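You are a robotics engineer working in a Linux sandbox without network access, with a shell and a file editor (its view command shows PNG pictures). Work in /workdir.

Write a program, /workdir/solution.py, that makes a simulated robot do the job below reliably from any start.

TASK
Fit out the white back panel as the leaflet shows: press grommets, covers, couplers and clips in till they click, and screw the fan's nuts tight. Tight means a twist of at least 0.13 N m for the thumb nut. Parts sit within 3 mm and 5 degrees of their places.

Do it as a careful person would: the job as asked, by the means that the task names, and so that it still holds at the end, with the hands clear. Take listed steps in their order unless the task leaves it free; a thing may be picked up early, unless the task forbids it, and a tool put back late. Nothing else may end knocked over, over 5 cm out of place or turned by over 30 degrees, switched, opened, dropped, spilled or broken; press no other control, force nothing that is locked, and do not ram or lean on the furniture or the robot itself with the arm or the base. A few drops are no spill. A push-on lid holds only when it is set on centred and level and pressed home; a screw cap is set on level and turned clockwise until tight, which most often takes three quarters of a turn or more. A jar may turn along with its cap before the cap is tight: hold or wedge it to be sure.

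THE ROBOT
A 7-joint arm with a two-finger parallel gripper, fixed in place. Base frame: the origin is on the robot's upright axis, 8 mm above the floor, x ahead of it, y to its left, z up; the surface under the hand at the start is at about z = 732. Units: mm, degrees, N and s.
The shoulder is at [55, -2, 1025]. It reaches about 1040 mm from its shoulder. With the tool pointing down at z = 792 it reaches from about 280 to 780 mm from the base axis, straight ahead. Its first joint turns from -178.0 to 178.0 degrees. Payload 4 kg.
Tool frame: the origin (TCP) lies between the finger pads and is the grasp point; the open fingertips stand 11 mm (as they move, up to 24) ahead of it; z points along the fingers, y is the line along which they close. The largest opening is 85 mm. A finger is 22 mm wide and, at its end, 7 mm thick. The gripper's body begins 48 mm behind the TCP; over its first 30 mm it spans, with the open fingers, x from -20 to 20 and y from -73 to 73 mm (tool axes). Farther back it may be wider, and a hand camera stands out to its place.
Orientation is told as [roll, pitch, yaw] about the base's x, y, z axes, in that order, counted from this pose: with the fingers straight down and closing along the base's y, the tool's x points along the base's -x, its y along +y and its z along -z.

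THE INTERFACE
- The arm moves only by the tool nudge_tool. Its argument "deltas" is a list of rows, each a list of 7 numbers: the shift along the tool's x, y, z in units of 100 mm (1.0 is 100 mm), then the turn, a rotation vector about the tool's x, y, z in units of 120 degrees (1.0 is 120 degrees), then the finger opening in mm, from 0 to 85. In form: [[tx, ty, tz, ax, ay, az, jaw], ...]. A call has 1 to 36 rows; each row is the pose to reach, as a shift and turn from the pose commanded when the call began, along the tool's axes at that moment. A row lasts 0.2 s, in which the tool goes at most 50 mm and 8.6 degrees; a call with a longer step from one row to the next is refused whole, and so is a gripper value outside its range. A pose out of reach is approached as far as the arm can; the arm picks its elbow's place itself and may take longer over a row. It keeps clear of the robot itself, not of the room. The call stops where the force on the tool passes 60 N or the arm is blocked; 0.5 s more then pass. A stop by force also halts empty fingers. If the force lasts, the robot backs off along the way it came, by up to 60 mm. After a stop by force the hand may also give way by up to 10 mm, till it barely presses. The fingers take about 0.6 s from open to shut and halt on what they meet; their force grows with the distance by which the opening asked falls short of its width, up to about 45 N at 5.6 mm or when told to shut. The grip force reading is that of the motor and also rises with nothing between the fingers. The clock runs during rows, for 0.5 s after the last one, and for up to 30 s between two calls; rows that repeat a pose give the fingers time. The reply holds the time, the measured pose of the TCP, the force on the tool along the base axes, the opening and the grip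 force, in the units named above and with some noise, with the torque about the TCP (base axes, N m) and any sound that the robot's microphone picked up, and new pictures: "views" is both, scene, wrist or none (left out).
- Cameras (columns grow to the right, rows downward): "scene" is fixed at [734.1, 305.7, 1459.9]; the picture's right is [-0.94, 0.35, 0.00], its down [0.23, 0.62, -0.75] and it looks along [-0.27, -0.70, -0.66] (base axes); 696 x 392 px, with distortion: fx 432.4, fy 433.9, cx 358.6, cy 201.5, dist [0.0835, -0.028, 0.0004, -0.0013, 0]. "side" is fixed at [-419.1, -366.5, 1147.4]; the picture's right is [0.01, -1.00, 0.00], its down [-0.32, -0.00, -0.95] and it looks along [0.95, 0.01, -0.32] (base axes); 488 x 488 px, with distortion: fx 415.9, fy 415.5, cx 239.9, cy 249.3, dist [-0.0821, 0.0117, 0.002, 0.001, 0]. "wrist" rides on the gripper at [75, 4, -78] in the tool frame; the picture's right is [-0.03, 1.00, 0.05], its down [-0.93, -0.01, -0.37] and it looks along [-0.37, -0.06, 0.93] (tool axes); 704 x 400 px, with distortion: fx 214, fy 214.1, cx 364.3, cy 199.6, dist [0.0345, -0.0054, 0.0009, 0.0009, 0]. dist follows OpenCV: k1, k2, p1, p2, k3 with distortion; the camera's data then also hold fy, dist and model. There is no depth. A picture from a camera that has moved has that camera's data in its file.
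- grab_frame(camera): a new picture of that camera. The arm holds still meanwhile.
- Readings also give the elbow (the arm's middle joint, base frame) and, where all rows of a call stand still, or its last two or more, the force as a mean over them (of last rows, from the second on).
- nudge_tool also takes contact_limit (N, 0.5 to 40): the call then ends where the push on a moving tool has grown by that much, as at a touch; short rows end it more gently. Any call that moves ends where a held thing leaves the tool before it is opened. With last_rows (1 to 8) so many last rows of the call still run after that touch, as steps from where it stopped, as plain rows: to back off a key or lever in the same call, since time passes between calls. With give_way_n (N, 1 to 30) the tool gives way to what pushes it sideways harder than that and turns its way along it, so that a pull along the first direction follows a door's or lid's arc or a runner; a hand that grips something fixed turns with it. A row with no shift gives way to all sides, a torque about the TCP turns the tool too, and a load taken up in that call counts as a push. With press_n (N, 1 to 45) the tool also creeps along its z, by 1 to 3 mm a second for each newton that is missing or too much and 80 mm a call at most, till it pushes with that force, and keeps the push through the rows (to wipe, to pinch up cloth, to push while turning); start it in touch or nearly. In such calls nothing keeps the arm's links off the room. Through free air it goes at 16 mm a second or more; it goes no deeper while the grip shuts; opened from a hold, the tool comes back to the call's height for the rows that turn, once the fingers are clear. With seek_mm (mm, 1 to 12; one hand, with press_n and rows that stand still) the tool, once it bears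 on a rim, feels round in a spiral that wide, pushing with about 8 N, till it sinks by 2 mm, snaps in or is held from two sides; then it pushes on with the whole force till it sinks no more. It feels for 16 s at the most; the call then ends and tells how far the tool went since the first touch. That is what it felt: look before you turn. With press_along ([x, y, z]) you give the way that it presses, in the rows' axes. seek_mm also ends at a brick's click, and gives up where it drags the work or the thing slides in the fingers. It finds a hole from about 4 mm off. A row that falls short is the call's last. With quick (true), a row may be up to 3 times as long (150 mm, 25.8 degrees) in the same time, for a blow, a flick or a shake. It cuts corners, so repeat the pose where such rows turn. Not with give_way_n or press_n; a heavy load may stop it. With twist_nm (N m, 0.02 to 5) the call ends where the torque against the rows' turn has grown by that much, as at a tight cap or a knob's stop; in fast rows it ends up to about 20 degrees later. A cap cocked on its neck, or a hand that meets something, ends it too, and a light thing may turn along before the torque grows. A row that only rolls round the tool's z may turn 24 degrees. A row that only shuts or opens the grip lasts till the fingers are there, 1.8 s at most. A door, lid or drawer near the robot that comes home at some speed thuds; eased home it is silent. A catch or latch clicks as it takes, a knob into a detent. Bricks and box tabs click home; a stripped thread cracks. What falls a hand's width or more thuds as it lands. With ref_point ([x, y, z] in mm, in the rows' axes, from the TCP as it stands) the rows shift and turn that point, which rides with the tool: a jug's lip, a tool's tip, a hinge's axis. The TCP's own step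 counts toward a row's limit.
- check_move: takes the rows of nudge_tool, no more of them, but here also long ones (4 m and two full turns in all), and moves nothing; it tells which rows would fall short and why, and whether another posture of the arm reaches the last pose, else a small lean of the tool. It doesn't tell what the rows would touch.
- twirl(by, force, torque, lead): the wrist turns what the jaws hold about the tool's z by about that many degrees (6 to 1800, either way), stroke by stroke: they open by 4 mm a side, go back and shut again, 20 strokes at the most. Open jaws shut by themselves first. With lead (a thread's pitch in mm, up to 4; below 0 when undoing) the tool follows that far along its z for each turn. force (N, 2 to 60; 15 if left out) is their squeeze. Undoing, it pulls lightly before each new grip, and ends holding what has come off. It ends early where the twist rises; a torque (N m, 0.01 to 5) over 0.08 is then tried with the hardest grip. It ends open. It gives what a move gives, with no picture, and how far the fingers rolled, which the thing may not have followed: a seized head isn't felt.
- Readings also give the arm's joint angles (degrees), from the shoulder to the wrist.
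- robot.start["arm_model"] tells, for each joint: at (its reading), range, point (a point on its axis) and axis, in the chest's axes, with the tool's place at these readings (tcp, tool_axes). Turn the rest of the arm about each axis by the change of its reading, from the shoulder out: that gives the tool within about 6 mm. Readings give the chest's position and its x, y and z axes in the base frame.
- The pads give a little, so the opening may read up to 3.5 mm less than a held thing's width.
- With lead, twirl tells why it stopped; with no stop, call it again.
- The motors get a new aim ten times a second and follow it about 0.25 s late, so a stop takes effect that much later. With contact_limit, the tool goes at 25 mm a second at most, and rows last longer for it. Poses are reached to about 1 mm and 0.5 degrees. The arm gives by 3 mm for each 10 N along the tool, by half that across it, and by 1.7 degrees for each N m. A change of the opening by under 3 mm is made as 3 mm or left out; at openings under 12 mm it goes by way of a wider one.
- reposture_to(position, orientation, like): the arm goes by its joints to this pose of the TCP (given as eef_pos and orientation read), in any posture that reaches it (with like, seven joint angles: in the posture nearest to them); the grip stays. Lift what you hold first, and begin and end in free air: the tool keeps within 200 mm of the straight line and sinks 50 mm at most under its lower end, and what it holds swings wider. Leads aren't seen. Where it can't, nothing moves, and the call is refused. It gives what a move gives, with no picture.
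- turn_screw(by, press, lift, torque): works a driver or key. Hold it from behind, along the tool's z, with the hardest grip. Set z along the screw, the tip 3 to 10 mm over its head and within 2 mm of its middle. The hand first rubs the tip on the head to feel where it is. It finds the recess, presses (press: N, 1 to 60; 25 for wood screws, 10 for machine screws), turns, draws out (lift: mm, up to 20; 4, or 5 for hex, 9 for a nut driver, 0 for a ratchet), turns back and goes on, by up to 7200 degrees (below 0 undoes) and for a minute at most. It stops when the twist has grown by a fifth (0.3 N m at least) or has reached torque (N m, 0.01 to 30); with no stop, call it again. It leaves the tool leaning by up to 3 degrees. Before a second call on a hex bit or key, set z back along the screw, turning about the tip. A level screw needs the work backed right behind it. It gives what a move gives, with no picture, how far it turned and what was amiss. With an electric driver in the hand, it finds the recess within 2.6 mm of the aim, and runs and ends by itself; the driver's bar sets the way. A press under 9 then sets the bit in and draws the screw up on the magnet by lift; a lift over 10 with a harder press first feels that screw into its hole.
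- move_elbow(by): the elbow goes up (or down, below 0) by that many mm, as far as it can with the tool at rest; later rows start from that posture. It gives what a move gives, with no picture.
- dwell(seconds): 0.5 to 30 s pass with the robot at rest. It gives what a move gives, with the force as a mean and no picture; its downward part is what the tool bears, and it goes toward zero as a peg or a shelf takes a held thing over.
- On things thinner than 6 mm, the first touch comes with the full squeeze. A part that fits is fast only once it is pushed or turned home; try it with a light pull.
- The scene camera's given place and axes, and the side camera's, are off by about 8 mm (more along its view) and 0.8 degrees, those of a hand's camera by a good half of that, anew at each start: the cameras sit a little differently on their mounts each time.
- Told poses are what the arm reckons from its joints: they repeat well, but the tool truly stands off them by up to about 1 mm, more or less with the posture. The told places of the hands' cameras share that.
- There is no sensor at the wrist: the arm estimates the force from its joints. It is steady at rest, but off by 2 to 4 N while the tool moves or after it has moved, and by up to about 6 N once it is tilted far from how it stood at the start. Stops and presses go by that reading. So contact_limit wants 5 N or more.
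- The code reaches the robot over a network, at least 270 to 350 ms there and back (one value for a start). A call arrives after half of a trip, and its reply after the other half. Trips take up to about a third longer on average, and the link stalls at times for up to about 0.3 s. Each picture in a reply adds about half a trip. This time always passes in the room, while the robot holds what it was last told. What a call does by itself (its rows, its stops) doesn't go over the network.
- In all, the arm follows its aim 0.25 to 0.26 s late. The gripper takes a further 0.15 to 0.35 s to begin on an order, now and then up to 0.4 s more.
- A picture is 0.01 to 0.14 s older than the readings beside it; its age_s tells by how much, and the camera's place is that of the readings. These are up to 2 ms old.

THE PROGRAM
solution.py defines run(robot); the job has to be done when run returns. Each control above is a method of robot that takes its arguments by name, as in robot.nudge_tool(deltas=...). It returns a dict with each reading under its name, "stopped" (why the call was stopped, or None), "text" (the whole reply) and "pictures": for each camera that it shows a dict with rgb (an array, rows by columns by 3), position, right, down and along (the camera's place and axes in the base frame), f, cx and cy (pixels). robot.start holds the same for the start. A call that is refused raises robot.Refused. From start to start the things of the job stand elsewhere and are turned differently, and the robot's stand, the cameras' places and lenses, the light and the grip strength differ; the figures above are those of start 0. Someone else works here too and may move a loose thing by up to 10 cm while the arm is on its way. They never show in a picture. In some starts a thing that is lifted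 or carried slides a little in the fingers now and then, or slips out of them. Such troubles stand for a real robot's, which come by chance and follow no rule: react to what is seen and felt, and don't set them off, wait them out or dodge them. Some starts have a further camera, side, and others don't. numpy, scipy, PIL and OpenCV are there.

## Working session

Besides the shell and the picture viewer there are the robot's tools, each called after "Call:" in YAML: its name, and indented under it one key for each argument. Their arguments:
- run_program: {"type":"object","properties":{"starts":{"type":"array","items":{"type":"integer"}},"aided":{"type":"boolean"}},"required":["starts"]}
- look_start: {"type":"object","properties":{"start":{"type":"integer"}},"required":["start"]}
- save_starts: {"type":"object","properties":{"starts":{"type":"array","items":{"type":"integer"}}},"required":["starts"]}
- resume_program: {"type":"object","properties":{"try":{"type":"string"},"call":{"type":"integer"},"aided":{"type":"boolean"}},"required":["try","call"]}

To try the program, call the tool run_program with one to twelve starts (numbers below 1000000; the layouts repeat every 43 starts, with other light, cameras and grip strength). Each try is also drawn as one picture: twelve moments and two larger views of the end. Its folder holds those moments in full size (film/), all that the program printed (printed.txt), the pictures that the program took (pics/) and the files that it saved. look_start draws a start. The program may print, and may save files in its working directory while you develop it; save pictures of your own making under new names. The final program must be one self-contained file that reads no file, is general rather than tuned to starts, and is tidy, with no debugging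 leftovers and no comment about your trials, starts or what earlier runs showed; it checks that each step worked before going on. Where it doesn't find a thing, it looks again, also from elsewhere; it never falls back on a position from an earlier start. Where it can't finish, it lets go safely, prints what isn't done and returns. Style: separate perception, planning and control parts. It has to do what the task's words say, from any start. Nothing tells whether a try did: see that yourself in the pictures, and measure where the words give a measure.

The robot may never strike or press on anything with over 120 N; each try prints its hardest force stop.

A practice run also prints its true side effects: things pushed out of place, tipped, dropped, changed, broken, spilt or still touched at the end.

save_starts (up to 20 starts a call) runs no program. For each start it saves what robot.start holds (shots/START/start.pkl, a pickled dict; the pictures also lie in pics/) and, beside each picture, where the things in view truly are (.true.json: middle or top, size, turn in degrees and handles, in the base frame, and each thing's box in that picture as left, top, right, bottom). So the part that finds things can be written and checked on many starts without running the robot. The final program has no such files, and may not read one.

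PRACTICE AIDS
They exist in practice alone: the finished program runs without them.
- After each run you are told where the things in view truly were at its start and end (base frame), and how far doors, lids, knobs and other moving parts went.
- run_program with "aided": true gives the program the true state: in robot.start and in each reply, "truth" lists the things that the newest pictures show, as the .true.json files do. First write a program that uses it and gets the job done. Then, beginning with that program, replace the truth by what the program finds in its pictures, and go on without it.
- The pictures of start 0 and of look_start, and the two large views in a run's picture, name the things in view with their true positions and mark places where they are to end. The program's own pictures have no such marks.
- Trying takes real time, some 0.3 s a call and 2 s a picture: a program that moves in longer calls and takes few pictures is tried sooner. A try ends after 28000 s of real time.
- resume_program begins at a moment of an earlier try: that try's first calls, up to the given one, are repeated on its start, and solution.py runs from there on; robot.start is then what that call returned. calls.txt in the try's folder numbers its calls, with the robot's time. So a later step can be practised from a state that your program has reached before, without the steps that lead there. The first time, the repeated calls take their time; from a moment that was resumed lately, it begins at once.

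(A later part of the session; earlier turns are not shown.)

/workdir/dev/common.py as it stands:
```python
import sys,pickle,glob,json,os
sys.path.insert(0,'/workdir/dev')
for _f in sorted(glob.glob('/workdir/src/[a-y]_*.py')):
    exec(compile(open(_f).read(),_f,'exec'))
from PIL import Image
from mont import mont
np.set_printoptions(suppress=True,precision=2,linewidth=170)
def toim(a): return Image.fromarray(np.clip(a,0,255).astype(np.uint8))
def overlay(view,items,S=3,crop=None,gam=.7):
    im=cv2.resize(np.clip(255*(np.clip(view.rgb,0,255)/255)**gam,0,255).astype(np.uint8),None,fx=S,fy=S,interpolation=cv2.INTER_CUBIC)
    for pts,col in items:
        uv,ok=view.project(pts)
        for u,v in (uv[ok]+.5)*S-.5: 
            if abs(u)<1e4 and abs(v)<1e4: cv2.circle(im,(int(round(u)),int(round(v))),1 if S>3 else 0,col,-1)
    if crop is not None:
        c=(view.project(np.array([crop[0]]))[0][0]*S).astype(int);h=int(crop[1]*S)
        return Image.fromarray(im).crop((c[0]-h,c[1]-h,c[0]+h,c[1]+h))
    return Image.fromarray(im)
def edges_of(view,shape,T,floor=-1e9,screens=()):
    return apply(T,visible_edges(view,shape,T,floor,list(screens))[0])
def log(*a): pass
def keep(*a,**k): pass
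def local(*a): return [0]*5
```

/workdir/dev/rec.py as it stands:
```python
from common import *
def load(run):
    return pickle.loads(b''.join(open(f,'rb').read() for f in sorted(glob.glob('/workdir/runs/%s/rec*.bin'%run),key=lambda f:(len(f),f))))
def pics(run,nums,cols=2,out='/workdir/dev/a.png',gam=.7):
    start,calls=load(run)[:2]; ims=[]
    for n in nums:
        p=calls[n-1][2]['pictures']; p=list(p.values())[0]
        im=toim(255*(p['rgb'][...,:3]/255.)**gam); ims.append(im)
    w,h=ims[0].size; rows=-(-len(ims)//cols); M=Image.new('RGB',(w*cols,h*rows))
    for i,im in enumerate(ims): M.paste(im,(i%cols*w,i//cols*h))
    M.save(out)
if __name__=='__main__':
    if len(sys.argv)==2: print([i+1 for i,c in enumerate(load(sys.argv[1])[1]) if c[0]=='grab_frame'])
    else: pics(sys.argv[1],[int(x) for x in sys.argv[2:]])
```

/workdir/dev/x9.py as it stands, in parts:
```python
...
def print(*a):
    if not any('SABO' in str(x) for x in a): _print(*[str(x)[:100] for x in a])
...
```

Call:
run_program:
  starts: [30,441,444,445,446,447,449,450,451,452,453,454]

```text
start 30: the program ran to its end; ended at 1372 s after 432 calls; force stops 0; side effects: none; picture: runs/018_start30/film.png
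truly, at the start (base frame, mm): cooling fan middle [229.0, -720.0, 755.0], turned -142.0 degrees; fan guard middle [171.0, -761.0, 752.0], turned -149.0 degrees; large grommet middle [682.0, -377.0, 747.0], turned -144.0 degrees; small grommet middle [613.0, -428.0, 747.0], turned -144.0 degrees; large grommet cover middle [632.0, -309.0, 750.0], turned -144.0 degrees; small grommet cover middle [562.0, -360.0, 750.0], turned -144.0 degrees; aerial coupler middle [600.0, -245.0, 751.0], turned -144.0 degrees; network coupler middle [556.0, -278.0, 748.0], turned -144.0 degrees; video coupler middle [510.0, -311.0, 748.0], turned -144.0 degrees; cable clip middle [140.0, -582.0, 751.0], turned -144.0 degrees; cable clip middle [96.0, -615.0, 751.0], turned -144.0 degrees; cable clip middle [51.0, -647.0, 751.0], turned -144.0 degrees; thumb nut middle [136.0, -699.0, 754.0], turned 142.0 degrees; thumb nut middle [184.0, -647.0, 754.0], turned -141.0 degrees; edge pull middle [-184.0, -749.0, 754.0], turned -144.0 degrees; drawer side middle [-25.0, -821.0, 767.0], turned -144.0 degrees
truly, at the end (base frame, mm): cooling fan middle [329.0, -593.0, 767.0], turned -143.0 degrees; fan guard middle [329.0, -593.0, 779.0], turned -144.0 degrees; large grommet middle [479.0, -486.0, 759.0], turned -158.0 degrees; small grommet middle [415.0, -533.0, 759.0], turned -159.0 degrees; large grommet cover middle [479.0, -486.0, 770.0], turned -177.0 degrees; small grommet cover middle [415.0, -533.0, 770.0], turned -159.0 degrees; aerial coupler middle [450.0, -420.0, 763.0], turned -174.0 degrees; network coupler middle [409.0, -450.0, 760.0], turned -144.0 degrees; video coupler middle [366.0, -481.0, 760.0], turned -144.0 degrees; cable clip middle [253.0, -558.0, 763.0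], turned -144.0 degrees; cable clip middle [326.0, -505.0, 763.0], turned -144.0 degrees; cable clip middle [290.0, -532.0, 763.0], turned -144.0 degrees; thumb nut middle [324.0, -621.0, 790.0], turned 136.0 degrees; thumb nut middle [332.0, -565.0, 790.0], turned -142.0 degrees; back panel middle [382.0, -523.0, 771.0], turned -144.0 degrees; leaflet middle [452.0, -814.0, 865.0], turned -141.0 degrees
clip 3: it left the fingers
nut 2: something has been moved
All parts are fitted.

start 441: the program ran to its end; ended at 1307 s after 433 calls; force stops 0; side effects: none; picture: runs/018_start441/film.png
truly, at the start (base frame, mm): cooling fan middle [284.0, -639.0, 762.0], turned -146.0 degrees; fan guard middle [215.0, -670.0, 759.0], turned 108.0 degrees; large grommet middle [736.0, -267.0, 753.0], turned -140.0 degrees; small grommet middle [670.0, -322.0, 753.0], turned -140.0 degrees; large grommet cover middle [682.0, -202.0, 756.0], turned -140.0 degrees; small grommet cover middle [616.0, -257.0, 756.0], turned -140.0 degrees; aerial coupler middle [646.0, -141.0, 757.0], turned -140.0 degrees; network coupler middle [604.0, -176.0, 755.0], turned -140.0 degrees; video coupler middle [561.0, -212.0, 755.0], turned -140.0 degrees; cable clip middle [209.0, -507.0, 758.0], turned -140.0 degrees; cable clip middle [167.0, -542.0, 758.0], turned -140.0 degrees; cable clip middle [125.0, -577.0, 758.0], turned -140.0 degrees; thumb nut middle [228.0, -540.0, 761.0], turned -167.0 degrees; thumb nut middle [235.0, -585.0, 761.0], turned -159.0 degrees; back panel middle [446.0, -432.0, 778.0], turned -140.0 degrees
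truly, at the end (base frame, mm): cooling fan middle [398.0, -506.0, 774.0], turned -140.0 degrees; fan guard middle [397.0, -506.0, 786.0], turned 130.0 degrees; large grommet middle [541.0, -390.0, 765.0], turned -154.0 degrees; small grommet middle [479.0, -441.0, 765.0], turned -156.0 degrees; large grommet cover middle [541.0, -390.0, 776.0], turned -155.0 degrees; small grommet cover middle [479.0, -441.0, 776.0], turned -171.0 degrees; aerial coupler middle [507.0, -325.0, 769.0], turned -155.0 degrees; network coupler middle [469.0, -357.0, 767.0], turned -140.0 degrees; video coupler middle [428.0, -391.0, 767.0], turned -140.0 degrees; cable clip middle [389.0, -418.0, 770.0], turned -140.0 degrees; cable clip middle [355.0, -447.0, 770.0], turned -140.0 degrees; cable clip middle [320.0, -476.0, 770.0], turned -140.0 degrees; thumb nut middle [399.0, -477.0, 797.0], turned -154.0 degrees; thumb nut middle [394.0, -534.0, 797.0], turned 176.0 degrees; back panel middle [446.0, -432.0, 778.0], turned -140.0 degrees; leaflet middle [627.0, -644.0, 871.0], turned -154.0 degrees
fan: something has been moved
All parts are fitted.

start 444: the program ran to its end; ended at 1301 s after 415 calls; force stops 0; side effects: none; picture: runs/018_start444/film.png
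truly, at the start (base frame, mm): cooling fan middle [369.0, -612.0, 767.0], turned -140.0 degrees; fan guard middle [316.0, -659.0, 764.0], turned -136.0 degrees; large grommet middle [762.0, -188.0, 758.0], turned -132.0 degrees; small grommet middle [705.0, -252.0, 758.0], turned -132.0 degrees; large grommet cover middle [699.0, -131.0, 761.0], turned -132.0 degrees; small grommet cover middle [642.0, -195.0, 761.0], turned -132.0 degrees; aerial coupler middle [655.0, -75.0, 762.0], turned -132.0 degrees; network coupler middle [618.0, -116.0, 759.0], turned -132.0 degrees; video coupler middle [581.0, -158.0, 760.0], turned -132.0 degrees; cable clip middle [273.0, -498.0, 762.0], turned -132.0 degrees; cable clip middle [236.0, -539.0, 762.0], turned -132.0 degrees; cable clip middle [199.0, -580.0, 762.0], turned -132.0 degrees; thumb nut middle [275.0, -579.0, 766.0], turned -93.0 degrees; thumb nut middle [331.0, -574.0, 766.0], turned -14.0 degrees; back panel middle [498.0, -391.0, 782.0], turned -132.0 degrees; leaflet middle [623.0, -634.0, 876.0], turned -137.0 degrees
truly, at the end (base frame, mm): cooling fan middle [460.0, -470.0, 779.0], turned -132.0 degrees; fan guard middle [459.0, -471.0, 791.0], turned -132.0 degrees; large grommet middle [586.0, -336.0, 770.0], turned -145.0 degrees; small grommet middle [532.0, -395.0, 770.0], turned -146.0 degrees; large grommet cover middle [586.0, -336.0, 781.0], turned -148.0 degrees; small grommet cover middle [532.0, -395.0, 781.0], turned -162.0 degrees; aerial coupler middle [543.0, -277.0, 774.0], turned -147.0 degrees; network coupler middle [510.0, -314.0, 772.0], turned -132.0 degrees; video coupler middle [474.0, -353.0, 772.0], turned -132.0 degrees; cable clip middle [379.0, -452.0, 775.0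], turned -132.0 degrees; cable clip middle [440.0, -385.0, 775.0], turned -132.0 degrees; cable clip middle [409.0, -419.0, 775.0], turned -132.0 degrees; thumb nut middle [458.0, -442.0, 802.0], turned -80.0 degrees; thumb nut middle [461.0, -499.0, 802.0], turned -37.0 degrees; back panel middle [498.0, -391.0, 782.0], turned -132.0 degrees; leaflet middle [623.0, -634.0, 876.0], turned -137.0 degrees
All parts are fitted.

start 445: the program ran to its end; ended at 1360 s after 446 calls; force stops 0; side effects: none; picture: runs/018_start445/film.png
truly, at the start (base frame, mm): cooling fan middle [347.0, -664.0, 766.0], turned -138.0 degrees; fan guard middle [258.0, -706.0, 763.0], turned 0.0 degrees; large grommet middle [771.0, -292.0, 757.0], turned -138.0 degrees; small grommet middle [707.0, -349.0, 757.0], turned -138.0 degrees; large grommet cover middle [714.0, -228.0, 760.0], turned -138.0 degrees; small grommet cover middle [650.0, -286.0, 760.0], turned -138.0 degrees; aerial coupler middle [677.0, -168.0, 761.0], turned -138.0 degrees; network coupler middle [636.0, -205.0, 758.0], turned -138.0 degrees; video coupler middle [594.0, -242.0, 759.0], turned -138.0 degrees; cable clip middle [252.0, -548.0, 761.0], turned -138.0 degrees; cable clip middle [211.0, -585.0, 761.0], turned -138.0 degrees; cable clip middle [170.0, -621.0, 761.0], turned -138.0 degrees; thumb nut middle [326.0, -615.0, 765.0], turned -22.0 degrees; thumb nut middle [257.0, -615.0, 765.0], turned -158.0 degrees; back panel middle [487.0, -466.0, 781.0], turned -138.0 degrees
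truly, at the end (base frame, mm): cooling fan middle [440.0, -540.0, 778.0], turned -138.0 degrees; fan guard middle [440.0, -541.0, 790.0], turned 41.0 degrees; large grommet middle [580.0, -420.0, 769.0], turned -155.0 degrees; small grommet middle [520.0, -473.0, 769.0], turned -152.0 degrees; large grommet cover middle [580.0, -420.0, 780.0], turned -157.0 degrees; small grommet cover middle [520.0, -473.0, 780.0], turned -151.0 degrees; aerial coupler middle [544.0, -357.0, 773.0], turned -153.0 degrees; network coupler middle [507.0, -390.0, 771.0], turned -138.0 degrees; video coupler middle [467.0, -425.0, 771.0], turned -138.0 degrees; cable clip middle [396.0, -484.0, 774.0], turned -139.0 degrees; cable clip middle [429.0, -454.0, 774.0], turned -138.0 degrees; cable clip middle [362.0, -513.0, 774.0], turned -139.0 degrees; thumb nut middle [438.0, -569.0, 801.0], turned 2.0 degrees; thumb nut middle [441.0, -512.0, 801.0], turned -162.0 degrees; back panel middle [487.0, -466.0, 781.0], turned -138.0 degrees; leaflet middle [646.0, -672.0, 875.0], turned -145.0 degrees
nut 2: stopped in row 8: the held thing left the tool; the commanded pose is now the measured one
nut 2: it has jammed above the guard
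All parts are fitted.

start 446: the program ran to its end; ended at 1399 s after 445 calls; force stops 0; side effects: none; picture: runs/018_start446/film.png
truly, at the start (base frame, mm): cooling fan middle [456.0, -595.0, 761.0], turned -118.0 degrees; fan guard middle [422.0, -659.0, 758.0], turned -115.0 degrees; large grommet middle [795.0, -112.0, 752.0], turned -123.0 degrees; small grommet middle [748.0, -184.0, 752.0], turned -123.0 degrees; large grommet cover middle [724.0, -65.0, 755.0], turned -123.0 degrees; small grommet cover middle [677.0, -137.0, 755.0], turned -123.0 degrees; aerial coupler middle [672.0, -17.0, 756.0], turned -123.0 degrees; network coupler middle [642.0, -63.0, 753.0], turned -123.0 degrees; video coupler middle [611.0, -110.0, 753.0], turned -123.0 degrees; cable clip middle [358.0, -493.0, 756.0], turned -123.0 degrees; cable clip middle [328.0, -538.0, 756.0], turned -123.0 degrees; cable clip middle [298.0, -584.0, 756.0], turned -123.0 degrees; thumb nut middle [387.0, -604.0, 760.0], turned -157.0 degrees; thumb nut middle [433.0, -540.0, 760.0], turned -83.0 degrees; edge pull middle [112.0, -762.0, 760.0], turned -123.0 degrees; drawer side middle [287.0, -774.0, 772.0], turned -123.0 degrees
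truly, at the end (base frame, mm): cooling fan middle [538.0, -437.0, 773.0], turned -124.0 degrees; fan guard middle [539.0, -437.0, 785.0], turned -124.0 degrees; large grommet middle [643.0, -285.0, 764.0], turned -154.0 degrees; small grommet middle [599.0, -352.0, 764.0], turned -138.0 degrees; large grommet cover middle [643.0, -285.0, 775.0], turned -154.0 degrees; small grommet cover middle [599.0, -352.0, 775.0], turned -135.0 degrees; aerial coupler middle [592.0, -233.0, 768.0], turned -139.0 degrees; network coupler middle [564.0, -275.0, 765.0], turned -124.0 degrees; video coupler middle [535.0, -319.0, 765.0], turned -124.0 degrees; cable clip middle [481.0, -394.0, 768.0], turned -124.0 degrees; cable clip middle [506.0, -356.0, 768.0], turned -123.0 degrees; cable clip middle [456.0, -431.0, 768.0], turned -124.0 degrees; thumb nut middle [544.0, -465.0, 796.0], turned -80.0 degrees; thumb nut middle [532.0, -410.0, 796.0], turned -107.0 degrees; back panel middle [564.0, -353.0, 776.0], turned -124.0 degrees; leaflet middle [716.0, -588.0, 870.0], turned -111.0 degrees
nut 2: something has been moved
All parts are fitted.

start 447: the program ran to its end; ended at 1315 s after 421 calls; force stops 0; side effects: none; picture: runs/018_start447/film.png
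truly, at the start (base frame, mm): cooling fan middle [359.0, -548.0, 760.0], turned -134.0 degrees; fan guard middle [327.0, -479.0, 757.0], turned 129.0 degrees; large grommet middle [774.0, -158.0, 751.0], turned -136.0 degrees; small grommet middle [712.0, -218.0, 751.0], turned -136.0 degrees; large grommet cover middle [715.0, -97.0, 754.0], turned -136.0 degrees; small grommet cover middle [653.0, -157.0, 754.0], turned -136.0 degrees; aerial coupler middle [675.0, -39.0, 755.0], turned -136.0 degrees; network coupler middle [635.0, -77.0, 752.0], turned -136.0 degrees; video coupler middle [595.0, -116.0, 752.0], turned -136.0 degrees; cable clip middle [265.0, -435.0, 755.0], turned -136.0 degrees; cable clip middle [226.0, -474.0, 755.0], turned -136.0 degrees; cable clip middle [186.0, -512.0, 755.0], turned -136.0 degrees; thumb nut middle [291.0, -567.0, 759.0], turned -7.0 degrees; thumb nut middle [263.0, -512.0, 759.0], turned 56.0 degrees; drawer side middle [135.0, -694.0, 771.0], turned -136.0 degrees; back panel middle [497.0, -344.0, 775.0], turned -136.0 degrees
truly, at the end (base frame, mm): cooling fan middle [453.0, -421.0, 772.0], turned -136.0 degrees; fan guard middle [453.0, -421.0, 784.0], turned 134.0 degrees; large grommet middle [588.0, -294.0, 763.0], turned -151.0 degrees; small grommet middle [531.0, -350.0, 763.0], turned -151.0 degrees; large grommet cover middle [588.0, -294.0, 774.0], turned -150.0 degrees; small grommet cover middle [531.0, -350.0, 774.0], turned -152.0 degrees; aerial coupler middle [550.0, -233.0, 767.0], turned -166.0 degrees; network coupler middle [514.0, -267.0, 764.0], turned -136.0 degrees; video coupler middle [476.0, -304.0, 764.0], turned -136.0 degrees; cable clip middle [407.0, -365.0, 767.0],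 turned -135.0 degrees; cable clip middle [439.0, -334.0, 767.0], turned -136.0 degrees; cable clip middle [374.0, -397.0, 767.0], turned -136.0 degrees; thumb nut middle [453.0, -449.0, 795.0], turned -7.0 degrees; thumb nut middle [454.0, -392.0, 795.0], turned 53.0 degrees; back panel middle [497.0, -344.0, 775.0], turned -136.0 degrees; leaflet middle [620.0, -592.0, 869.0], turned -126.0 degrees
All parts are fitted.

start 449: the program ran to its end; ended at 1278 s after 405 calls; force stops 0; side effects: none; picture: runs/018_start449/film.png
truly, at the start (base frame, mm): cooling fan middle [236.0, -613.0, 773.0], turned -146.0 degrees; fan guard middle [188.0, -674.0, 770.0], turned -132.0 degrees; large grommet middle [678.0, -228.0, 764.0], turned -137.0 degrees; small grommet middle [615.0, -286.0, 764.0], turned -137.0 degrees; large grommet cover middle [621.0, -165.0, 767.0], turned -137.0 degrees; small grommet cover middle [558.0, -223.0, 767.0], turned -137.0 degrees; aerial coupler middle [582.0, -106.0, 768.0], turned -137.0 degrees; network coupler middle [542.0, -143.0, 765.0], turned -137.0 degrees; video coupler middle [501.0, -181.0, 765.0], turned -137.0 degrees; cable clip middle [163.0, -491.0, 768.0], turned -137.0 degrees; cable clip middle [122.0, -529.0, 768.0], turned -137.0 degrees; cable clip middle [82.0, -566.0, 768.0], turned -137.0 degrees; thumb nut middle [212.0, -537.0, 772.0], turned -177.0 degrees; thumb nut middle [145.0, -562.0, 772.0], turned 129.0 degrees; back panel middle [396.0, -406.0, 788.0], turned -137.0 degrees; leaflet middle [462.0, -638.0, 882.0], turned -142.0 degrees
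truly, at the end (base frame, mm): cooling fan middle [351.0, -482.0, 785.0], turned -137.0 degrees; fan guard middle [350.0, -482.0, 797.0], turned -137.0 degrees; large grommet middle [489.0, -358.0, 776.0], turned -153.0 degrees; small grommet middle [430.0, -412.0, 776.0], turned -152.0 degrees; large grommet cover middle [489.0, -358.0, 787.0], turned -152.0 degrees; small grommet cover middle [430.0, -412.0, 787.0], turned -168.0 degrees; aerial coupler middle [452.0, -296.0, 780.0], turned -152.0 degrees; network coupler middle [415.0, -330.0, 777.0], turned -137.0 degrees; video coupler middle [376.0, -366.0, 777.0], turned -137.0 degrees; cable clip middle [273.0, -455.0, 780.0], turned -137.0 degrees; cable clip middle [339.0, -394.0, 780.0], turned -137.0 degrees; cable clip middle [306.0, -425.0, 780.0], turned -137.0 degrees; thumb nut middle [350.0, -510.0, 808.0], turned 179.0 degrees; thumb nut middle [352.0, -453.0, 808.0], turned 123.0 degrees; leaflet middle [462.0, -638.0, 882.0], turned -142.0 degrees; back panel middle [397.0, -405.0, 788.0], turned -137.0 degrees
All parts are fitted.

start 450: the program ran to its end; ended at 1280 s after 408 calls; force stops 0; side effects: none; picture: runs/018_start450/film.png
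truly, at the start (base frame, mm): cooling fan middle [422.0, -615.0, 757.0], turned -136.0 degrees; fan guard middle [391.0, -685.0, 754.0], turned -134.0 degrees; large grommet middle [728.0, -131.0, 749.0], turned -120.0 degrees; small grommet middle [685.0, -206.0, 749.0], turned -120.0 degrees; large grommet cover middle [655.0, -89.0, 752.0], turned -120.0 degrees; small grommet cover middle [611.0, -163.0, 752.0], turned -120.0 degrees; aerial coupler middle [600.0, -43.0, 753.0], turned -120.0 degrees; network coupler middle [573.0, -90.0, 750.0], turned -120.0 degrees; video coupler middle [545.0, -138.0, 750.0], turned -121.0 degrees; cable clip middle [313.0, -535.0, 753.0], turned -120.0 degrees; cable clip middle [285.0, -583.0, 753.0], turned -120.0 degrees; cable clip middle [257.0, -630.0, 753.0], turned -120.0 degrees; thumb nut middle [397.0, -566.0, 756.0], turned 68.0 degrees; thumb nut middle [343.0, -608.0, 756.0], turned 155.0 degrees; back panel middle [511.0, -384.0, 773.0], turned -120.0 degrees
truly, at the end (base frame, mm): cooling fan middle [491.0, -470.0, 769.0], turned -120.0 degrees; fan guard middle [490.0, -471.0, 781.0], turned -120.0 degrees; large grommet middle [586.0, -312.0, 761.0], turned -136.0 degrees; small grommet middle [546.0, -381.0, 761.0], turned -148.0 degrees; large grommet cover middle [586.0, -312.0, 772.0], turned -135.0 degrees; small grommet cover middle [546.0, -381.0, 772.0], turned -151.0 degrees; aerial coupler middle [532.0, -263.0, 765.0], turned -151.0 degrees; network coupler middle [507.0, -306.0, 762.0], turned -120.0 degrees; video coupler middle [480.0, -352.0, 762.0], turned -120.0 degrees; cable clip middle [408.0, -468.0, 765.0], turned -120.0 degrees; cable clip middle [453.0, -391.0, 765.0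], turned -120.0 degrees; cable clip middle [430.0, -430.0, 765.0], turned -120.0 degrees; thumb nut middle [497.0, -498.0, 792.0], turned 68.0 degrees; thumb nut middle [483.0, -443.0, 792.0], turned 144.0 degrees; back panel middle [511.0, -384.0, 773.0], turned -120.0 degrees; leaflet middle [659.0, -615.0, 867.0], turned -131.0 degrees
All parts are fitted.

start 451: the program ran to its end; ended at 1261 s after 408 calls; force stops 0; side effects: none; picture: runs/018_start451/film.png
truly, at the start (base frame, mm): cooling fan middle [403.0, -577.0, 771.0], turned -130.0 degrees; fan guard middle [326.0, -613.0, 768.0], turned 57.0 degrees; large grommet middle [759.0, -127.0, 762.0], turned -130.0 degrees; small grommet middle [704.0, -193.0, 762.0], turned -130.0 degrees; large grommet cover middle [694.0, -73.0, 765.0], turned -130.0 degrees; small grommet cover middle [639.0, -139.0, 765.0], turned -130.0 degrees; aerial coupler middle [648.0, -19.0, 766.0], turned -130.0 degrees; network coupler middle [613.0, -61.0, 764.0], turned -130.0 degrees; video coupler middle [577.0, -104.0, 764.0], turned -130.0 degrees; cable clip middle [283.0, -456.0, 767.0], turned -130.0 degrees; cable clip middle [248.0, -499.0, 767.0], turned -130.0 degrees; cable clip middle [213.0, -541.0, 767.0], turned -130.0 degrees; thumb nut middle [319.0, -532.0, 770.0], turned -20.0 degrees; thumb nut middle [364.0, -518.0, 770.0], turned 131.0 degrees; drawer side middle [181.0, -728.0, 783.0], turned -130.0 degrees; edge pull middle [9.0, -697.0, 770.0], turned -130.0 degrees
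truly, at the end (base frame, mm): cooling fan middle [468.0, -422.0, 783.0], turned -129.0 degrees; fan guard middle [468.0, -422.0, 795.0], turned 50.0 degrees; large grommet middle [589.0, -282.0, 774.0], turned -151.0 degrees; small grommet middle [537.0, -344.0, 774.0], turned -160.0 degrees; large grommet cover middle [589.0, -282.0, 785.0], turned -145.0 degrees; small grommet cover middle [537.0, -344.0, 785.0], turned -162.0 degrees; aerial coupler middle [544.0, -225.0, 778.0], turned -160.0 degrees; network coupler middle [512.0, -264.0, 776.0], turned -130.0 degrees; video coupler middle [478.0, -304.0, 776.0], turned -130.0 degrees; cable clip middle [416.0, -372.0, 779.0], turned -130.0 degrees; cable clip middle [445.0, -338.0, 779.0], turned -130.0 degrees; cable clip middle [387.0, -407.0, 779.0], turned -130.0 degrees; thumb nut middle [465.0, -394.0, 806.0], turned -21.0 degrees; thumb nut middle [470.0, -450.0, 806.0], turned 111.0 degrees; back panel middle [503.0, -341.0, 787.0], turned -130.0 degrees; leaflet middle [692.0, -558.0, 880.0], turned -120.0 degrees
All parts are fitted.

start 452: the program ran to its end; ended at 17 s after 14 calls; force stops 0; side effects: none; picture: runs/018_start452/film.png
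truly, at the start (base frame, mm): cooling fan middle [411.0, -524.0, 768.0], turned -120.0 degrees; fan guard middle [353.0, -581.0, 765.0], turned -115.0 degrees; large grommet middle [726.0, -28.0, 759.0], turned -123.0 degrees; small grommet middle [679.0, -100.0, 759.0], turned -123.0 degrees; large grommet cover middle [655.0, 19.0, 762.0], turned -123.0 degrees; small grommet cover middle [608.0, -53.0, 762.0], turned -123.0 degrees; aerial coupler middle [604.0, 67.0, 763.0], turned -123.0 degrees; network coupler middle [573.0, 21.0, 761.0], turned -123.0 degrees; video coupler middle [542.0, -26.0, 761.0], turned -123.0 degrees; cable clip middle [290.0, -409.0, 764.0], turned -123.0 degrees; cable clip middle [260.0, -455.0, 764.0], turned -123.0 degrees; cable clip middle [229.0, -501.0, 764.0], turned -123.0 degrees; thumb nut middle [359.0, -466.0, 767.0], turned 87.0 degrees; thumb nut middle [315.0, -532.0, 767.0], turned -17.0 degrees; back panel middle [496.0, -269.0, 784.0], turned -123.0 degrees
truly, at the end (base frame, mm): cooling fan middle [411.0, -524.0, 768.0], turned -120.0 degrees; fan guard middle [353.0, -581.0, 765.0], turned -115.0 degrees; large grommet middle [726.0, -28.0, 759.0], turned -123.0 degrees; small grommet middle [679.0, -100.0, 759.0], turned -123.0 degrees; large grommet cover middle [655.0, 19.0, 762.0], turned -123.0 degrees; small grommet cover middle [608.0, -53.0, 762.0], turned -123.0 degrees; aerial coupler middle [604.0, 67.0, 763.0], turned -123.0 degrees; network coupler middle [573.0, 21.0, 761.0], turned -123.0 degrees; video coupler middle [542.0, -26.0, 761.0], turned -123.0 degrees; cable clip middle [290.0, -409.0, 764.0], turned -123.0 degrees; cable clip middle [260.0, -455.0, 764.0], turned -123.0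 degrees; cable clip middle [229.0, -501.0, 764.0], turned -123.0 degrees; thumb nut middle [359.0, -466.0, 767.0], turned 87.0 degrees; thumb nut middle [315.0, -532.0, 767.0], turned -17.0 degrees; back panel middle [496.0, -269.0, 784.0], turned -123.0 degrees; leaflet middle [673.0, -454.0, 877.0], turned -131.0 degrees
Stopping: nudge_tool was refused: row 1 steps farther than a row can; nothing moved
Not done: large grommet, small grommet, large cover, small cover, aerial coupler, network coupler, video coupler, clip 1, clip 2, clip 3, fan, guard, nut 1, nut 2

start 453: the program ran to its end; ended at 1328 s after 425 calls; force stops 0; side effects: none; picture: runs/018_start453/film.png
truly, at the start (base frame, mm): cooling fan middle [148.0, -682.0, 763.0], turned -127.0 degrees; fan guard middle [93.0, -752.0, 760.0], turned -154.0 degrees; large grommet middle [645.0, -373.0, 754.0], turned -146.0 degrees; small grommet middle [574.0, -421.0, 754.0], turned -146.0 degrees; large grommet cover middle [598.0, -302.0, 757.0], turned -146.0 degrees; small grommet cover middle [527.0, -350.0, 757.0], turned -146.0 degrees; aerial coupler middle [569.0, -237.0, 758.0], turned -146.0 degrees; network coupler middle [523.0, -268.0, 756.0], turned -146.0 degrees; video coupler middle [477.0, -299.0, 756.0], turned -146.0 degrees; cable clip middle [96.0, -556.0, 759.0], turned -146.0 degrees; cable clip middle [50.0, -587.0, 759.0], turned -146.0 degrees; cable clip middle [5.0, -618.0, 759.0], turned -146.0 degrees; thumb nut middle [39.0, -659.0, 762.0], turned 26.0 degrees; thumb nut middle [114.0, -602.0, 762.0], turned 64.0 degrees; back panel middle [340.0, -506.0, 779.0], turned -146.0 degrees
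truly, at the end (base frame, mm): cooling fan middle [284.0, -575.0, 775.0], turned -146.0 degrees; fan guard middle [284.0, -575.0, 787.0], turned -146.0 degrees; large grommet middle [439.0, -473.0, 766.0], turned -177.0 degrees; small grommet middle [372.0, -518.0, 766.0], turned -161.0 degrees; large grommet cover middle [439.0, -473.0, 778.0], turned -176.0 degrees; small grommet cover middle [372.0, -518.0, 778.0], turned -160.0 degrees; aerial coupler middle [411.0, -406.0, 770.0], turned -176.0 degrees; network coupler middle [370.0, -434.0, 768.0], turned -146.0 degrees; video coupler middle [326.0, -464.0, 768.0], turned -146.0 degrees; cable clip middle [248.0, -512.0, 771.0], turned -146.0 degrees; cable clip middle [285.0, -487.0, 771.0], turned -146.0 degrees; cable clip middle [210.0, -537.0, 771.0], turned -146.0 degrees; thumb nut middle [289.0, -547.0, 798.0], turned 19.0 degrees; thumb nut middle [278.0, -602.0, 798.0], turned 75.0 degrees; back panel middle [340.0, -506.0, 779.0], turned -146.0 degrees; leaflet middle [408.0, -805.0, 873.0], turned -142.0 degrees
All parts are fitted.

start 454: the program ran to its end; ended at 1284 s after 415 calls; force stops 0; side effects: none; picture: runs/018_start454/film.png
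truly, at the start (base frame, mm): cooling fan middle [404.0, -616.0, 757.0], turned -121.0 degrees; fan guard middle [371.0, -675.0, 754.0], turned -126.0 degrees; large grommet middle [740.0, -135.0, 749.0], turned -125.0 degrees; small grommet middle [690.0, -205.0, 749.0], turned -125.0 degrees; large grommet cover middle [670.0, -86.0, 752.0], turned -125.0 degrees; small grommet cover middle [621.0, -156.0, 752.0], turned -125.0 degrees; aerial coupler middle [620.0, -36.0, 753.0], turned -125.0 degrees; network coupler middle [588.0, -81.0, 750.0], turned -125.0 degrees; video coupler middle [556.0, -126.0, 750.0], turned -125.0 degrees; cable clip middle [292.0, -502.0, 753.0], turned -125.0 degrees; cable clip middle [260.0, -547.0, 753.0], turned -125.0 degrees; cable clip middle [229.0, -592.0, 753.0], turned -125.0 degrees; thumb nut middle [322.0, -635.0, 756.0], turned 54.0 degrees; thumb nut middle [289.0, -647.0, 756.0], turned -31.0 degrees; back panel middle [502.0, -368.0, 773.0], turned -125.0 degrees; drawer side middle [212.0, -780.0, 769.0], turned -125.0 degrees
truly, at the end (base frame, mm): cooling fan middle [473.0, -452.0, 769.0], turned -125.0 degrees; fan guard middle [473.0, -452.0, 781.0], turned -125.0 degrees; large grommet middle [582.0, -303.0, 761.0], turned -156.0 degrees; small grommet middle [536.0, -368.0, 761.0], turned -150.0 degrees; large grommet cover middle [582.0, -303.0, 772.0], turned -155.0 degrees; small grommet cover middle [536.0, -368.0, 772.0], turned -139.0 degrees; aerial coupler middle [533.0, -250.0, 765.0], turned -156.0 degrees; network coupler middle [504.0, -290.0, 762.0], turned -125.0 degrees; video coupler middle [474.0, -334.0, 762.0], turned -125.0 degrees; cable clip middle [417.0, -406.0, 765.0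], turned -125.0 degrees; cable clip middle [443.0, -370.0, 765.0], turned -125.0 degrees; cable clip middle [391.0, -443.0, 765.0], turned -125.0 degrees; thumb nut middle [478.0, -480.0, 792.0], turned 48.0 degrees; thumb nut middle [468.0, -424.0, 792.0], turned -39.0 degrees; back panel middle [502.0, -368.0, 773.0], turned -125.0 degrees; leaflet middle [714.0, -522.0, 867.0], turned -111.0 degrees
All parts are fitted.
```

```bash
cd /workdir; cat runs/018_start452/log.txt; cd dev; python3 - <<'E'
import rec, numpy as np
np.set_printoptions(suppress=True,precision=3,linewidth=200)
start,calls,kept=rec.load('018_start452')
for i,(n,k,r) in enumerate(calls):
    if n=='grab_frame': print(i+1,n); continue
    print(i+1,n,len(k.get('deltas',[])),np.array(k['deltas'][0]),np.array(k['deltas'][-1]))
    print('   ',r if isinstance(r,str) else (r['eef_pos'],r['orientation'],r['joint angles'],r['stopped'],r['text'].split('\n')[-1][:300]))
E
cd ..; grep -A60 "pick nut 2" runs/018_start445/log.txt | cut -c1-260
```

```text
[12] REFUSED nudge_tool row 1 steps farther than a row can; nothing moved
1 nudge_tool 13 [-0.048 -0.239  0.057  0.     0.    -0.059 85.   ] [-0.381 -1.911  1.507  0.     0.001 -0.473 85.   ]
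    ([462.0, -153.1, 1056.2], [-0.1, -0.2, 33.4], [118.3, -63.8, 61.2, 86.0, 62.5, 117.3, 175.4], None, 'chest axes: [[1.0, 0.0, 0.0], [0.0, 1.0, 0.0], [0.0, 0.0, 1.0]]')
2 grab_frame
3 nudge_tool 9 [ 0.037 -0.174  0.294 -0.     0.    -0.028 85.   ] [ 0.256 -1.22   2.058 -0.001  0.001 -0.194 85.   ]
    ([463.1, -154.7, 1051.3], [-0.1, -0.2, 33.3], [118.2, -64.3, 61.4, 86.5, 62.9, 117.0, 175.4], None, 'chest axes: [[1.0, 0.0, 0.0], [0.0, 1.0, 0.0], [0.0, 0.0, 1.0]]')
4 grab_frame
5 nudge_tool 18 [ 0.021 -0.064  0.126 -0.001 -0.009 -0.059 85.   ] [ 0.333 -1.018  2.008 -0.15  -0.097 -0.935 85.   ]
    ([462.6, -154.7, 1049.3], [-0.1, -0.2, 33.6], [118.4, -65.0, 60.8, 86.8, 63.4, 117.5, 175.2], None, 'chest axes: [[1.0, 0.0, 0.0], [0.0, 1.0, 0.0], [0.0, 0.0, 1.0]]')
6 grab_frame
7 nudge_tool 18 [ 0.023 -0.058  0.124  0.     0.009 -0.059 85.   ] [ 0.373 -0.927  1.988  0.146  0.098 -0.934 85.   ]
    ([462.4, -153.9, 1048.5], [-0.1, -0.2, 34.1], [118.4, -65.1, 60.8, 87.1, 63.4, 117.4, 175.4], None, 'chest axes: [[1.0, 0.0, 0.0], [0.0, 1.0, 0.0], [0.0, 0.0, 1.0]]')
8 grab_frame
9 nudge_tool 18 [ 0.019 -0.07   0.124 -0.     0.    -0.059 85.   ] [ 0.308 -1.116  1.981 -0.002  0.    -0.938 85.   ]
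    ([461.4, -154.2, 1047.5], [-0.6, -0.1, 34.6], [118.3, -65.0, 60.7, 87.8, 63.6, 117.3, 175.6], None, 'chest axes: [[1.0, 0.0, 0.0], [0.0, 1.0, 0.0], [0.0, 0.0, 1.0]]')
10 grab_frame
11 nudge_tool 20 [ 0.01  -0.043  0.071 -0.    -0.001 -0.06  85.   ] [ 0.19  -0.851  1.416 -0.003 -0.008 -1.203 85.   ]
    ([461.0, -153.1, 1046.8], [-0.6, -0.1, 34.6], [118.3, -65.1, 60.7, 88.0, 63.6, 117.2, 175.3], None, 'chest axes: [[1.0, 0.0, 0.0], [0.0, 1.0, 0.0], [0.0, 0.0, 1.0]]')
12 nudge_tool 1 [ 0.203 -0.905  1.479 -0.003 -0.008 -1.263 85.   ] [ 0.203 -0.905  1.479 -0.003 -0.008 -1.263 85.   ]
    row 1 steps farther than a row can; nothing moved
13 nudge_tool 3 [ 0.  0.  0.  0.  0.  0. 85.] [ 0.  0.  0.  0.  0.  0. 85.]
    ([461.0, -153.1, 1046.8], [-0.6, -0.1, 34.6], [118.3, -65.1, 60.7, 88.0, 63.6, 117.2, 175.3], None, 'chest axes: [[1.0, 0.0, 0.0], [0.0, 1.0, 0.0], [0.0, 0.0, 1.0]]')
14 nudge_tool 3 [ 0.  0.  0.  0.  0.  0. 85.] [ 0.  0.  0.  0.  0.  0. 85.]
    ([461.0, -153.1, 1046.8], [-0.6, -0.1, 34.6], [118.3, -65.1, 60.7, 88.0, 63.6, 117.2, 175.3], None, 'chest axes: [[1.0, 0.0, 0.0], [0.0, 1.0, 0.0], [0.0, 0.0, 1.0]]')
[373] pick nut 2 goal  cost 0.8
[375]   straddle [218.9, 4.4, -11.9, 0.0, 0.0] yaw/lean 117 0 hover 0.99 [ 1.58 -0.82 -0.12] [-64.6, 62.2, 6.1, 47.1, -5.7, 70.7, 6.3]
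[379]   shut 17.80 18 [-0.32  0.22 -0.21] [-1.41  2.69  0.81]
[381] LEFT stopped in row 8: the held thing left the tool; th
[381] SETBACK nut 2 stopped in row 8: the held thing left the tool; the commanded pose is  [170.8, 22.8, 33.0, 74.8, 179.9] 0.00 [-60.1, 63.2, 6.5, 45.6, -6.1, 71.3, 1.6]
[389]   hunt nut 2 [170.5, 22.5, -20.0] 3 0.83 [182.8, 17.6, -27.6, -42.1, 0.0]
[389] pick nut 2 goal  cost 1.2
[391]   straddle [182.8, 17.6, -27.6, 2.9, 0.0] yaw/lean 45 0 hover 0.93 [-0.14  0.04 -0.01] [-53.8, 65.3, 28.9, 47.0, -27.4, 72.9, -59.6]
[394]   shut 18.10 18 [-0.05  0.16 -0.02] [-1.91  2.79  1.55]
[397]   inhand 0.82 [-0.11  0.55  0.05] [ 0.17 -0.44  0.  ] [-51.9, 63.5, 16.3, 38.5, -15.0, 79.5, -1.1]
[397]   panel 1.00 [-0.25 -0.26  0.13] [-0.01  0.02 -0.17]
[402]   touch h=4.3 [-0.15 -0.19] [-2.   2.5  3.2]
[406]   straddle [105.2, 44.7, 28.1, 164.8, 0.0] yaw/lean 117 0 hover 0.86 [ 0.09  0.25 -0.01] [-51.9, 63.0, 16.3, 38.3, -14.7, 80.1, -1.1]
[414]   twirl h=1.7 [-0.68  0.07] {'stopped': None, 'fingers rolled': 880.0, 'heard': None, 'torque': [-0.34, -0.3, -0.1], 'joint angles': [-46.5, 65.7, 35.5, 41.0, -33.1, 80.0, -154.3]}
[415]   unwound [ 0.7  -0.1  -0.15] [-1.5  2.1  0.8] 27.80 [-53.8, 64.1, 9.8, 39.7, -9.3, 76.7, -8.8] None
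[416]   twirl h=-1.1 [ 1.62 -0.63] {'stopped': None, 'fingers rolled': 880.0, 'heard': None, 'torque': [-0.41, -0.31, -0.06], 'joint angles': [-46.1, 65.7, 35.5, 41.8, -33.0, 78.7, -160.1]}
[417]   unwound [-0.9  -0.3  -0.75] [-0.9  1.3  2.8] 25.50 [-54.3, 63.6, 8.2, 40.8, -8.1, 75.7, -9.5] None
[418]   twirl h=-0.1 [0.02 0.27] {'stopped': 'the twist at the wrist rose to the torque asked for', 'fingers rolled': 404.0, 'heard': None, 'torque': [-0.22, -0.11, -0.01], 'joint angles': [-54.6, 63.0, 6.8, 42.2, -6.8, 74.4, -2.0]}
[419]   unwound [-0.2  -0.3  -0.05] [-3.6  1.7  0.8] 27.80 [-54.8, 63.2, 6.5, 41.6, -6.4, 74.7, -0.1] None
[422]   rest h=2.7 0.00 lean 0 [-0.59  0.22] [-1.1  1.2  2.4]
[422] SETBACK nut 2 it has jammed above the guard [105.5, 44.1, 64.1, 74.7, 179.8] 0.00 [-54.5, 63.2, 7.4, 39.7, -6.9, 77.4, -4.1]
[430]   hunt nut 2 [105.2, 44.7, 8.0] 3 0.74 [105.0, 44.8, 24.2, 18.1, 0.0]
[432]   straddle [105.0, 45.0, 24.2, 165.0, 0.0] yaw/lean 117 0 hover 0.89 [ 0.12  0.4  -0.02] [-54.4, 62.8, 7.7, 38.9, -7.2, 78.5, -3.7]
[439]   twirl h=0.5 [-0.45 -0.47] {'stopped': 'the twist at the wrist rose to the torque asked for', 'fingers rolled': 2.0, 'heard': None, 'torque': [-0.39, -0.39, -0.04], 'joint angles': [-54.2, 63.8, 8.1, 40.3, -7.7, 76.2, -5.7]}
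[440]   unwound [-0.3  -0.1  -0.22] [-2.8  0.7  1.4] 25.50 [-54.5, 63.8, 7.1, 40.2, -6.8, 76.2, -0.4] None
[443]   rest h=-0.4 0.00 lean 0 [ 0.27 -0.47] [-2.5  1.2  4.4]
```

```bash
cd /workdir/dev; python3 - <<'E'
import rec, numpy as np, glob, pickle
start,calls,kept=rec.load('018_start452')
print(start['text'][:900]); print(start['arm_model'])
for f in sorted(glob.glob('/workdir/shots/*/start.pkl'),key=lambda f:int(f.split('/')[-2])):
    s=pickle.load(open(f,'rb')); print(f.split('/')[-2],s['eef_pos'],s['orientation'],s['joint angles'])
E
```

```text
time_s: 0.0
eef_pos: [440.1, -42.2, 1084.2]
orientation: [0.1, -0.1, 0.1]
wrist_force: [0.0, 0.0, 0.0]
torque: [0.0, 0.0, 0.0]
finger_gap: 85.3
gripper_force: 0.0
joint angles: [118.6, -42.9, 75.6, 90.2, 41.9, 99.5, 140.7]
elbow: [204.1, -242.9, 1337.0]
chest position: [-0.1, 0.1, 1024.8]
chest axes: [[1.0, -0.0001, 0.0], [0.0001, 1.0, 0.0], [0.0, 0.0, 1.0]]
{'at': [118.6, -42.89, 75.63, 90.24, 41.94, 99.47, 140.71], 'range': [[-175.0, 175.0], [-126.0, 126.0], [-175.0, 175.0], [2.0, 145.0], [-175.0, 175.0], [-117.0, 117.0], [-175.0, 175.0]], 'point': [[60.0, 0.0, -128.4], [64.7, 2.6, 0.0], [138.9, -120.1, 154.1], [203.8, -242.6, 312.5], [359.1, -108.9, 351.3], [439.8, -42.5, 368.8], [439.8, -42.2, 201.4]], 'axis': [[0.0, 0.0, 1.0], [-0.878, -0.4787, 0.0], [-0.3258, 0.5975, -0.7327], [-0.5576, 0.5044, 0.6593], [-0.7621, -0.6258, -0.1658], [-0.6347, 0.7728, 0.0002], [-0.0009, -0.0011, 1.0]], 'slides': [False, False, False, False, False, False, False], 'tcp': [439.9, -42.0, 59.3], 'tool_axes': [[-1.0, -0.0019, -0.0009], [-0.0019, 1.0, 0.0011], [0.0009, 0.0011, -1.0]]}
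0 [238.9, -392.9, 1044.3] [0.0, 0.0, 0.0] [-65.5, 17.4, 0.2, 85.9, -0.1, 76.7, -114.2]
1 [285.5, -360.8, 1052.5] [0.0, 0.0, 0.0] [-58.1, 16.3, 0.2, 85.9, -0.1, 77.8, -121.7]
2 [101.4, -362.2, 1081.0] [0.0, 0.0, 0.0] [-83.4, 7.4, 0.3, 92.0, 0.0, 80.6, -96.2]
3 [289.6, -345.8, 1073.1] [0.0, 0.0, 0.0] [-55.8, 14.4, 1.0, 84.7, -0.2, 80.9, -123.2]
4 [340.3, -309.1, 1000.0] [0.0, 0.0, 0.1] [-46.6, 17.3, 1.8, 94.5, -0.5, 68.2, -131.3]
5 [340.7, -262.4, 1067.0] [0.0, -0.1, -0.1] [-36.0, 10.2, 8.9, 91.3, -1.7, 78.5, -135.0]
6 [441.1, -130.0, 1043.2] [0.0, 0.0, 0.0] [6.6, 14.5, 33.2, 92.2, -8.1, 75.7, -152.3]
7 [146.8, -346.5, 1092.3] [0.0, 0.0, 0.0] [-75.6, 6.2, 0.5, 91.4, -0.1, 82.4, -103.8]
8 [287.2, -359.4, 1092.4] [-0.1, 0.0, 0.0] [-47.9, 15.3, 13.7, 80.2, -3.5, 84.8, -118.6]
9 [-92.2, -450.3, 1004.1] [0.1, 0.0, 0.0] [-107.6, 24.6, 1.9, 82.7, -0.8, 72.7, -70.4]
10 [371.8, -255.9, 1075.8] [0.0, 0.0, 0.0] [-28.1, 12.7, 14.8, 86.8, -3.3, 80.9, -137.0]
11 [5.3, -376.6, 1086.7] [-0.1, 0.0, 0.0] [-97.6, 9.4, 1.1, 88.6, -0.2, 81.9, -81.4]
12 [509.1, -188.8, 995.6] [0.0, 0.1, 0.0] [0.9, 29.4, 38.6, 82.3, -18.5, 74.9, -141.1]
13 [478.2, -328.6, 1019.7] [0.0, 0.0, 0.0] [-27.0, 32.3, 20.7, 68.5, -11.1, 81.0, -133.5]
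14 [96.1, -449.7, 1025.1] [0.0, 0.0, 0.0] [-85.4, 20.6, 0.2, 84.9, -0.1, 74.5, -94.3]
15 [490.7, -233.0, 1002.6] [0.0, 0.0, 0.0] [-8.6, 28.3, 32.3, 80.7, -15.2, 75.3, -138.3]
16 [144.5, -404.4, 1077.9] [0.0, 0.1, 0.1] [-78.2, 14.0, 0.1, 84.3, 0.0, 81.7, -101.6]
17 [454.9, -69.3, 1096.2] [0.0, 0.0, 0.1] [6.8, 12.1, 21.7, 84.1, -4.5, 84.7, -165.0]
18 [427.8, -131.6, 1082.7] [0.0, 0.0, -0.1] [10.3, 11.9, 38.1, 88.4, -7.4, 82.2, -151.9]
19 [413.6, -133.3, 1077.2] [0.0, 0.0, 0.0] [10.5, 10.0, 38.1, 91.5, -6.2, 80.6, -151.9]
20 [489.0, -237.2, 1057.6] [0.0, -0.1, 0.0] [-8.3, 26.9, 34.8, 73.1, -15.0, 84.5, -138.4]
21 [409.4, -210.3, 1090.8] [0.0, 0.0, 0.0] [-12.0, 13.3, 25.1, 83.9, -5.6, 84.0, -142.8]
22 [513.2, -179.6, 1004.8] [0.0, 0.0, 0.0] [2.8, 29.2, 40.1, 81.2, -18.8, 76.4, -141.9]
23 [481.9, -142.1, 1084.5] [0.1, 0.0, 0.0] [0.5, 19.0, 28.3, 78.0, -9.0, 85.1, -152.8]
24 [443.7, -120.1, 1080.4] [0.0, 0.0, -0.1] [-3.3, 12.4, 18.3, 86.4, -3.9, 81.8, -158.3]
25 [351.3, -288.8, 1041.7] [0.1, 0.0, 0.0] [-43.2, 14.6, 2.2, 90.2, -0.6, 75.2, -134.4]
26 [188.7, -419.0, 1058.3] [0.0, 0.0, 0.1] [-72.9, 17.9, 0.2, 82.7, 0.0, 79.4, -106.8]
27 [248.4, -386.8, 1017.9] [0.0, 0.0, 0.0] [-64.3, 18.2, 0.0, 89.8, 0.0, 72.0, -115.8]
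28 [253.5, -383.4, 1029.8] [0.0, 0.1, 0.1] [-62.3, 17.6, 1.5, 88.3, -0.4, 74.1, -116.1]
29 [-6.3, -460.1, 1043.3] [0.0, 0.0, 0.0] [-85.3, 22.1, 19.7, 80.2, -7.5, 78.9, -74.9]
30 [-46.6, -457.4, 996.6] [0.0, 0.0, 0.0] [-103.1, 24.2, 0.3, 84.9, -0.1, 70.9, -76.6]
31 [427.4, -169.0, 1079.2] [0.0, -0.1, 0.0] [-1.2, 13.4, 30.8, 86.5, -6.9, 81.9, -147.7]
32 [348.0, -273.9, 1019.7] [-0.1, -0.1, 0.0] [-36.7, 13.7, 8.9, 95.8, -2.2, 70.6, -133.9]
33 [454.8, -148.6, 1028.1] [0.1, 0.0, 0.0] [15.4, 20.9, 51.2, 91.3, -16.7, 75.9, -141.9]
34 [456.3, 54.6, 1079.6] [0.0, 0.0, 0.1] [-35.1, 22.3, -62.4, 85.0, 19.7, 84.6, 152.6]
35 [454.5, -261.0, 1077.0] [0.0, 0.0, 0.0] [-10.5, 24.4, 37.4, 73.6, -14.6, 86.7, -133.8]
36 [309.3, -341.0, 1012.1] [0.0, -0.1, 0.0] [-53.7, 17.3, 0.5, 92.1, -0.2, 70.5, -125.7]
37 [492.2, -116.4, 1043.3] [-0.1, 0.1, -0.1] [17.6, 23.8, 49.6, 84.3, -18.1, 80.3, -147.5]
38 [164.9, -429.8, 989.4] [-0.1, 0.1, 0.1] [-75.6, 21.0, 1.1, 91.2, -0.3, 67.7, -103.2]
39 [502.5, -207.6, 1040.1] [0.0, -0.1, 0.0] [-0.8, 28.1, 40.8, 76.2, -18.1, 82.1, -139.4]
40 [421.0, -288.6, 999.0] [0.0, 0.0, 0.1] [-31.0, 23.1, 11.6, 86.3, -4.8, 71.0, -136.8]
41 [19.1, -375.6, 1074.9] [0.0, 0.0, 0.2] [-96.4, 9.4, 0.0, 90.8, 0.0, 79.8, -83.4]
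42 [231.5, -357.2, 1058.9] [0.0, 0.0, 0.0] [-63.6, 12.2, 1.3, 90.3, -0.3, 77.5, -115.2]
43 [115.5, -444.9, 992.7] [0.0, 0.0, 0.0] [-82.2, 21.6, 1.2, 89.6, -0.5, 68.8, -96.5]
44 [328.3, -322.4, 1011.9] [-0.1, -0.1, 0.1] [-49.9, 16.9, 0.8, 92.8, -0.3, 70.2, -129.2]
45 [173.1, -333.9, 1104.8] [0.0, 0.0, 0.0] [-70.2, 5.4, 1.5, 90.0, -0.1, 84.6, -108.4]
46 [283.7, -344.6, 1007.5] [-0.1, 0.0, 0.0] [-53.9, 16.0, 4.2, 94.9, -1.2, 69.1, -121.6]
47 [440.3, -132.1, 1044.5] [0.0, 0.0, 0.1] [5.7, 14.4, 32.4, 92.0, -7.9, 75.9, -152.1]
48 [293.3, -337.7, 1072.3] [0.1, 0.0, -0.1] [-55.1, 13.8, 0.6, 85.6, -0.2, 80.6, -124.4]
49 [292.1, -355.5, 1049.6] [0.0, 0.0, -0.1] [-56.7, 16.3, 0.4, 86.5, -0.1, 77.2, -122.9]
50 [479.7, -32.0, 1029.6] [0.0, -0.1, -0.1] [125.6, -47.6, 83.2, 91.6, 47.4, 93.8, 138.4]
51 [450.7, -282.1, 1073.5] [0.0, 0.0, 0.1] [-19.6, 24.4, 26.7, 72.1, -10.7, 85.8, -134.9]
52 [-7.7, -375.9, 1066.7] [0.0, 0.0, 0.0] [-98.7, 10.1, 2.1, 91.4, -0.3, 78.5, -79.2]
53 [271.4, -382.7, 996.7] [0.0, 0.0, -0.1] [-59.5, 19.9, 2.5, 91.3, -0.9, 68.7, -117.9]
54 [74.4, -369.1, 1091.8] [0.0, 0.0, 0.0] [-87.9, 7.8, 0.0, 89.5, 0.0, 82.6, -92.0]
55 [-4.7, -375.6, 1079.3] [0.1, -0.1, 0.0] [-98.6, 9.8, 1.7, 89.5, -0.4, 80.9, -79.7]
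56 [-4.6, -376.0, 1096.0] [0.0, 0.0, -0.1] [-99.5, 9.4, 0.5, 86.8, -0.1, 83.7, -80.1]
57 [459.8, 5.4, 1097.1] [0.1, 0.1, -0.1] [-47.8, 35.8, -89.1, 81.9, 35.9, 96.0, 143.2]
58 [462.1, -286.1, 1053.2] [0.0, 0.0, 0.1] [-20.8, 26.3, 24.7, 72.6, -10.8, 83.3, -135.5]
59 [92.4, -450.6, 1056.6] [-0.1, 0.1, 0.0] [-85.7, 19.7, 0.4, 80.4, 0.0, 79.9, -93.9]
60 [501.9, -164.0, 1009.8] [0.0, 0.1, 0.0] [7.1, 27.4, 43.4, 83.9, -18.9, 76.2, -142.3]
71 [441.4, -128.9, 1095.6] [0.0, 0.0, 0.0] [-0.1, 12.5, 24.2, 84.0, -5.1, 84.6, -155.7]
81 [488.5, 51.6, 1060.2] [0.0, 0.0, 0.1] [-31.7, 28.2, -62.0, 82.2, 24.8, 84.3, 150.3]
86 [431.7, -329.6, 1055.7] [0.0, 0.0, 0.0] [-31.9, 26.2, 16.4, 71.3, -7.2, 83.5, -132.4]
92 [99.5, -448.9, 1072.5] [0.0, 0.0, 0.0] [-68.2, 19.8, 25.0, 78.7, -8.3, 83.3, -87.2]
135 [139.8, -349.5, 1102.4] [0.0, 0.1, 0.0] [-77.1, 6.2, 0.2, 89.5, 0.0, 84.3, -102.6]
178 [354.6, -293.2, 1073.5] [0.0, -0.2, -0.1] [-42.9, 14.3, 2.9, 84.7, -0.9, 80.9, -134.2]
```

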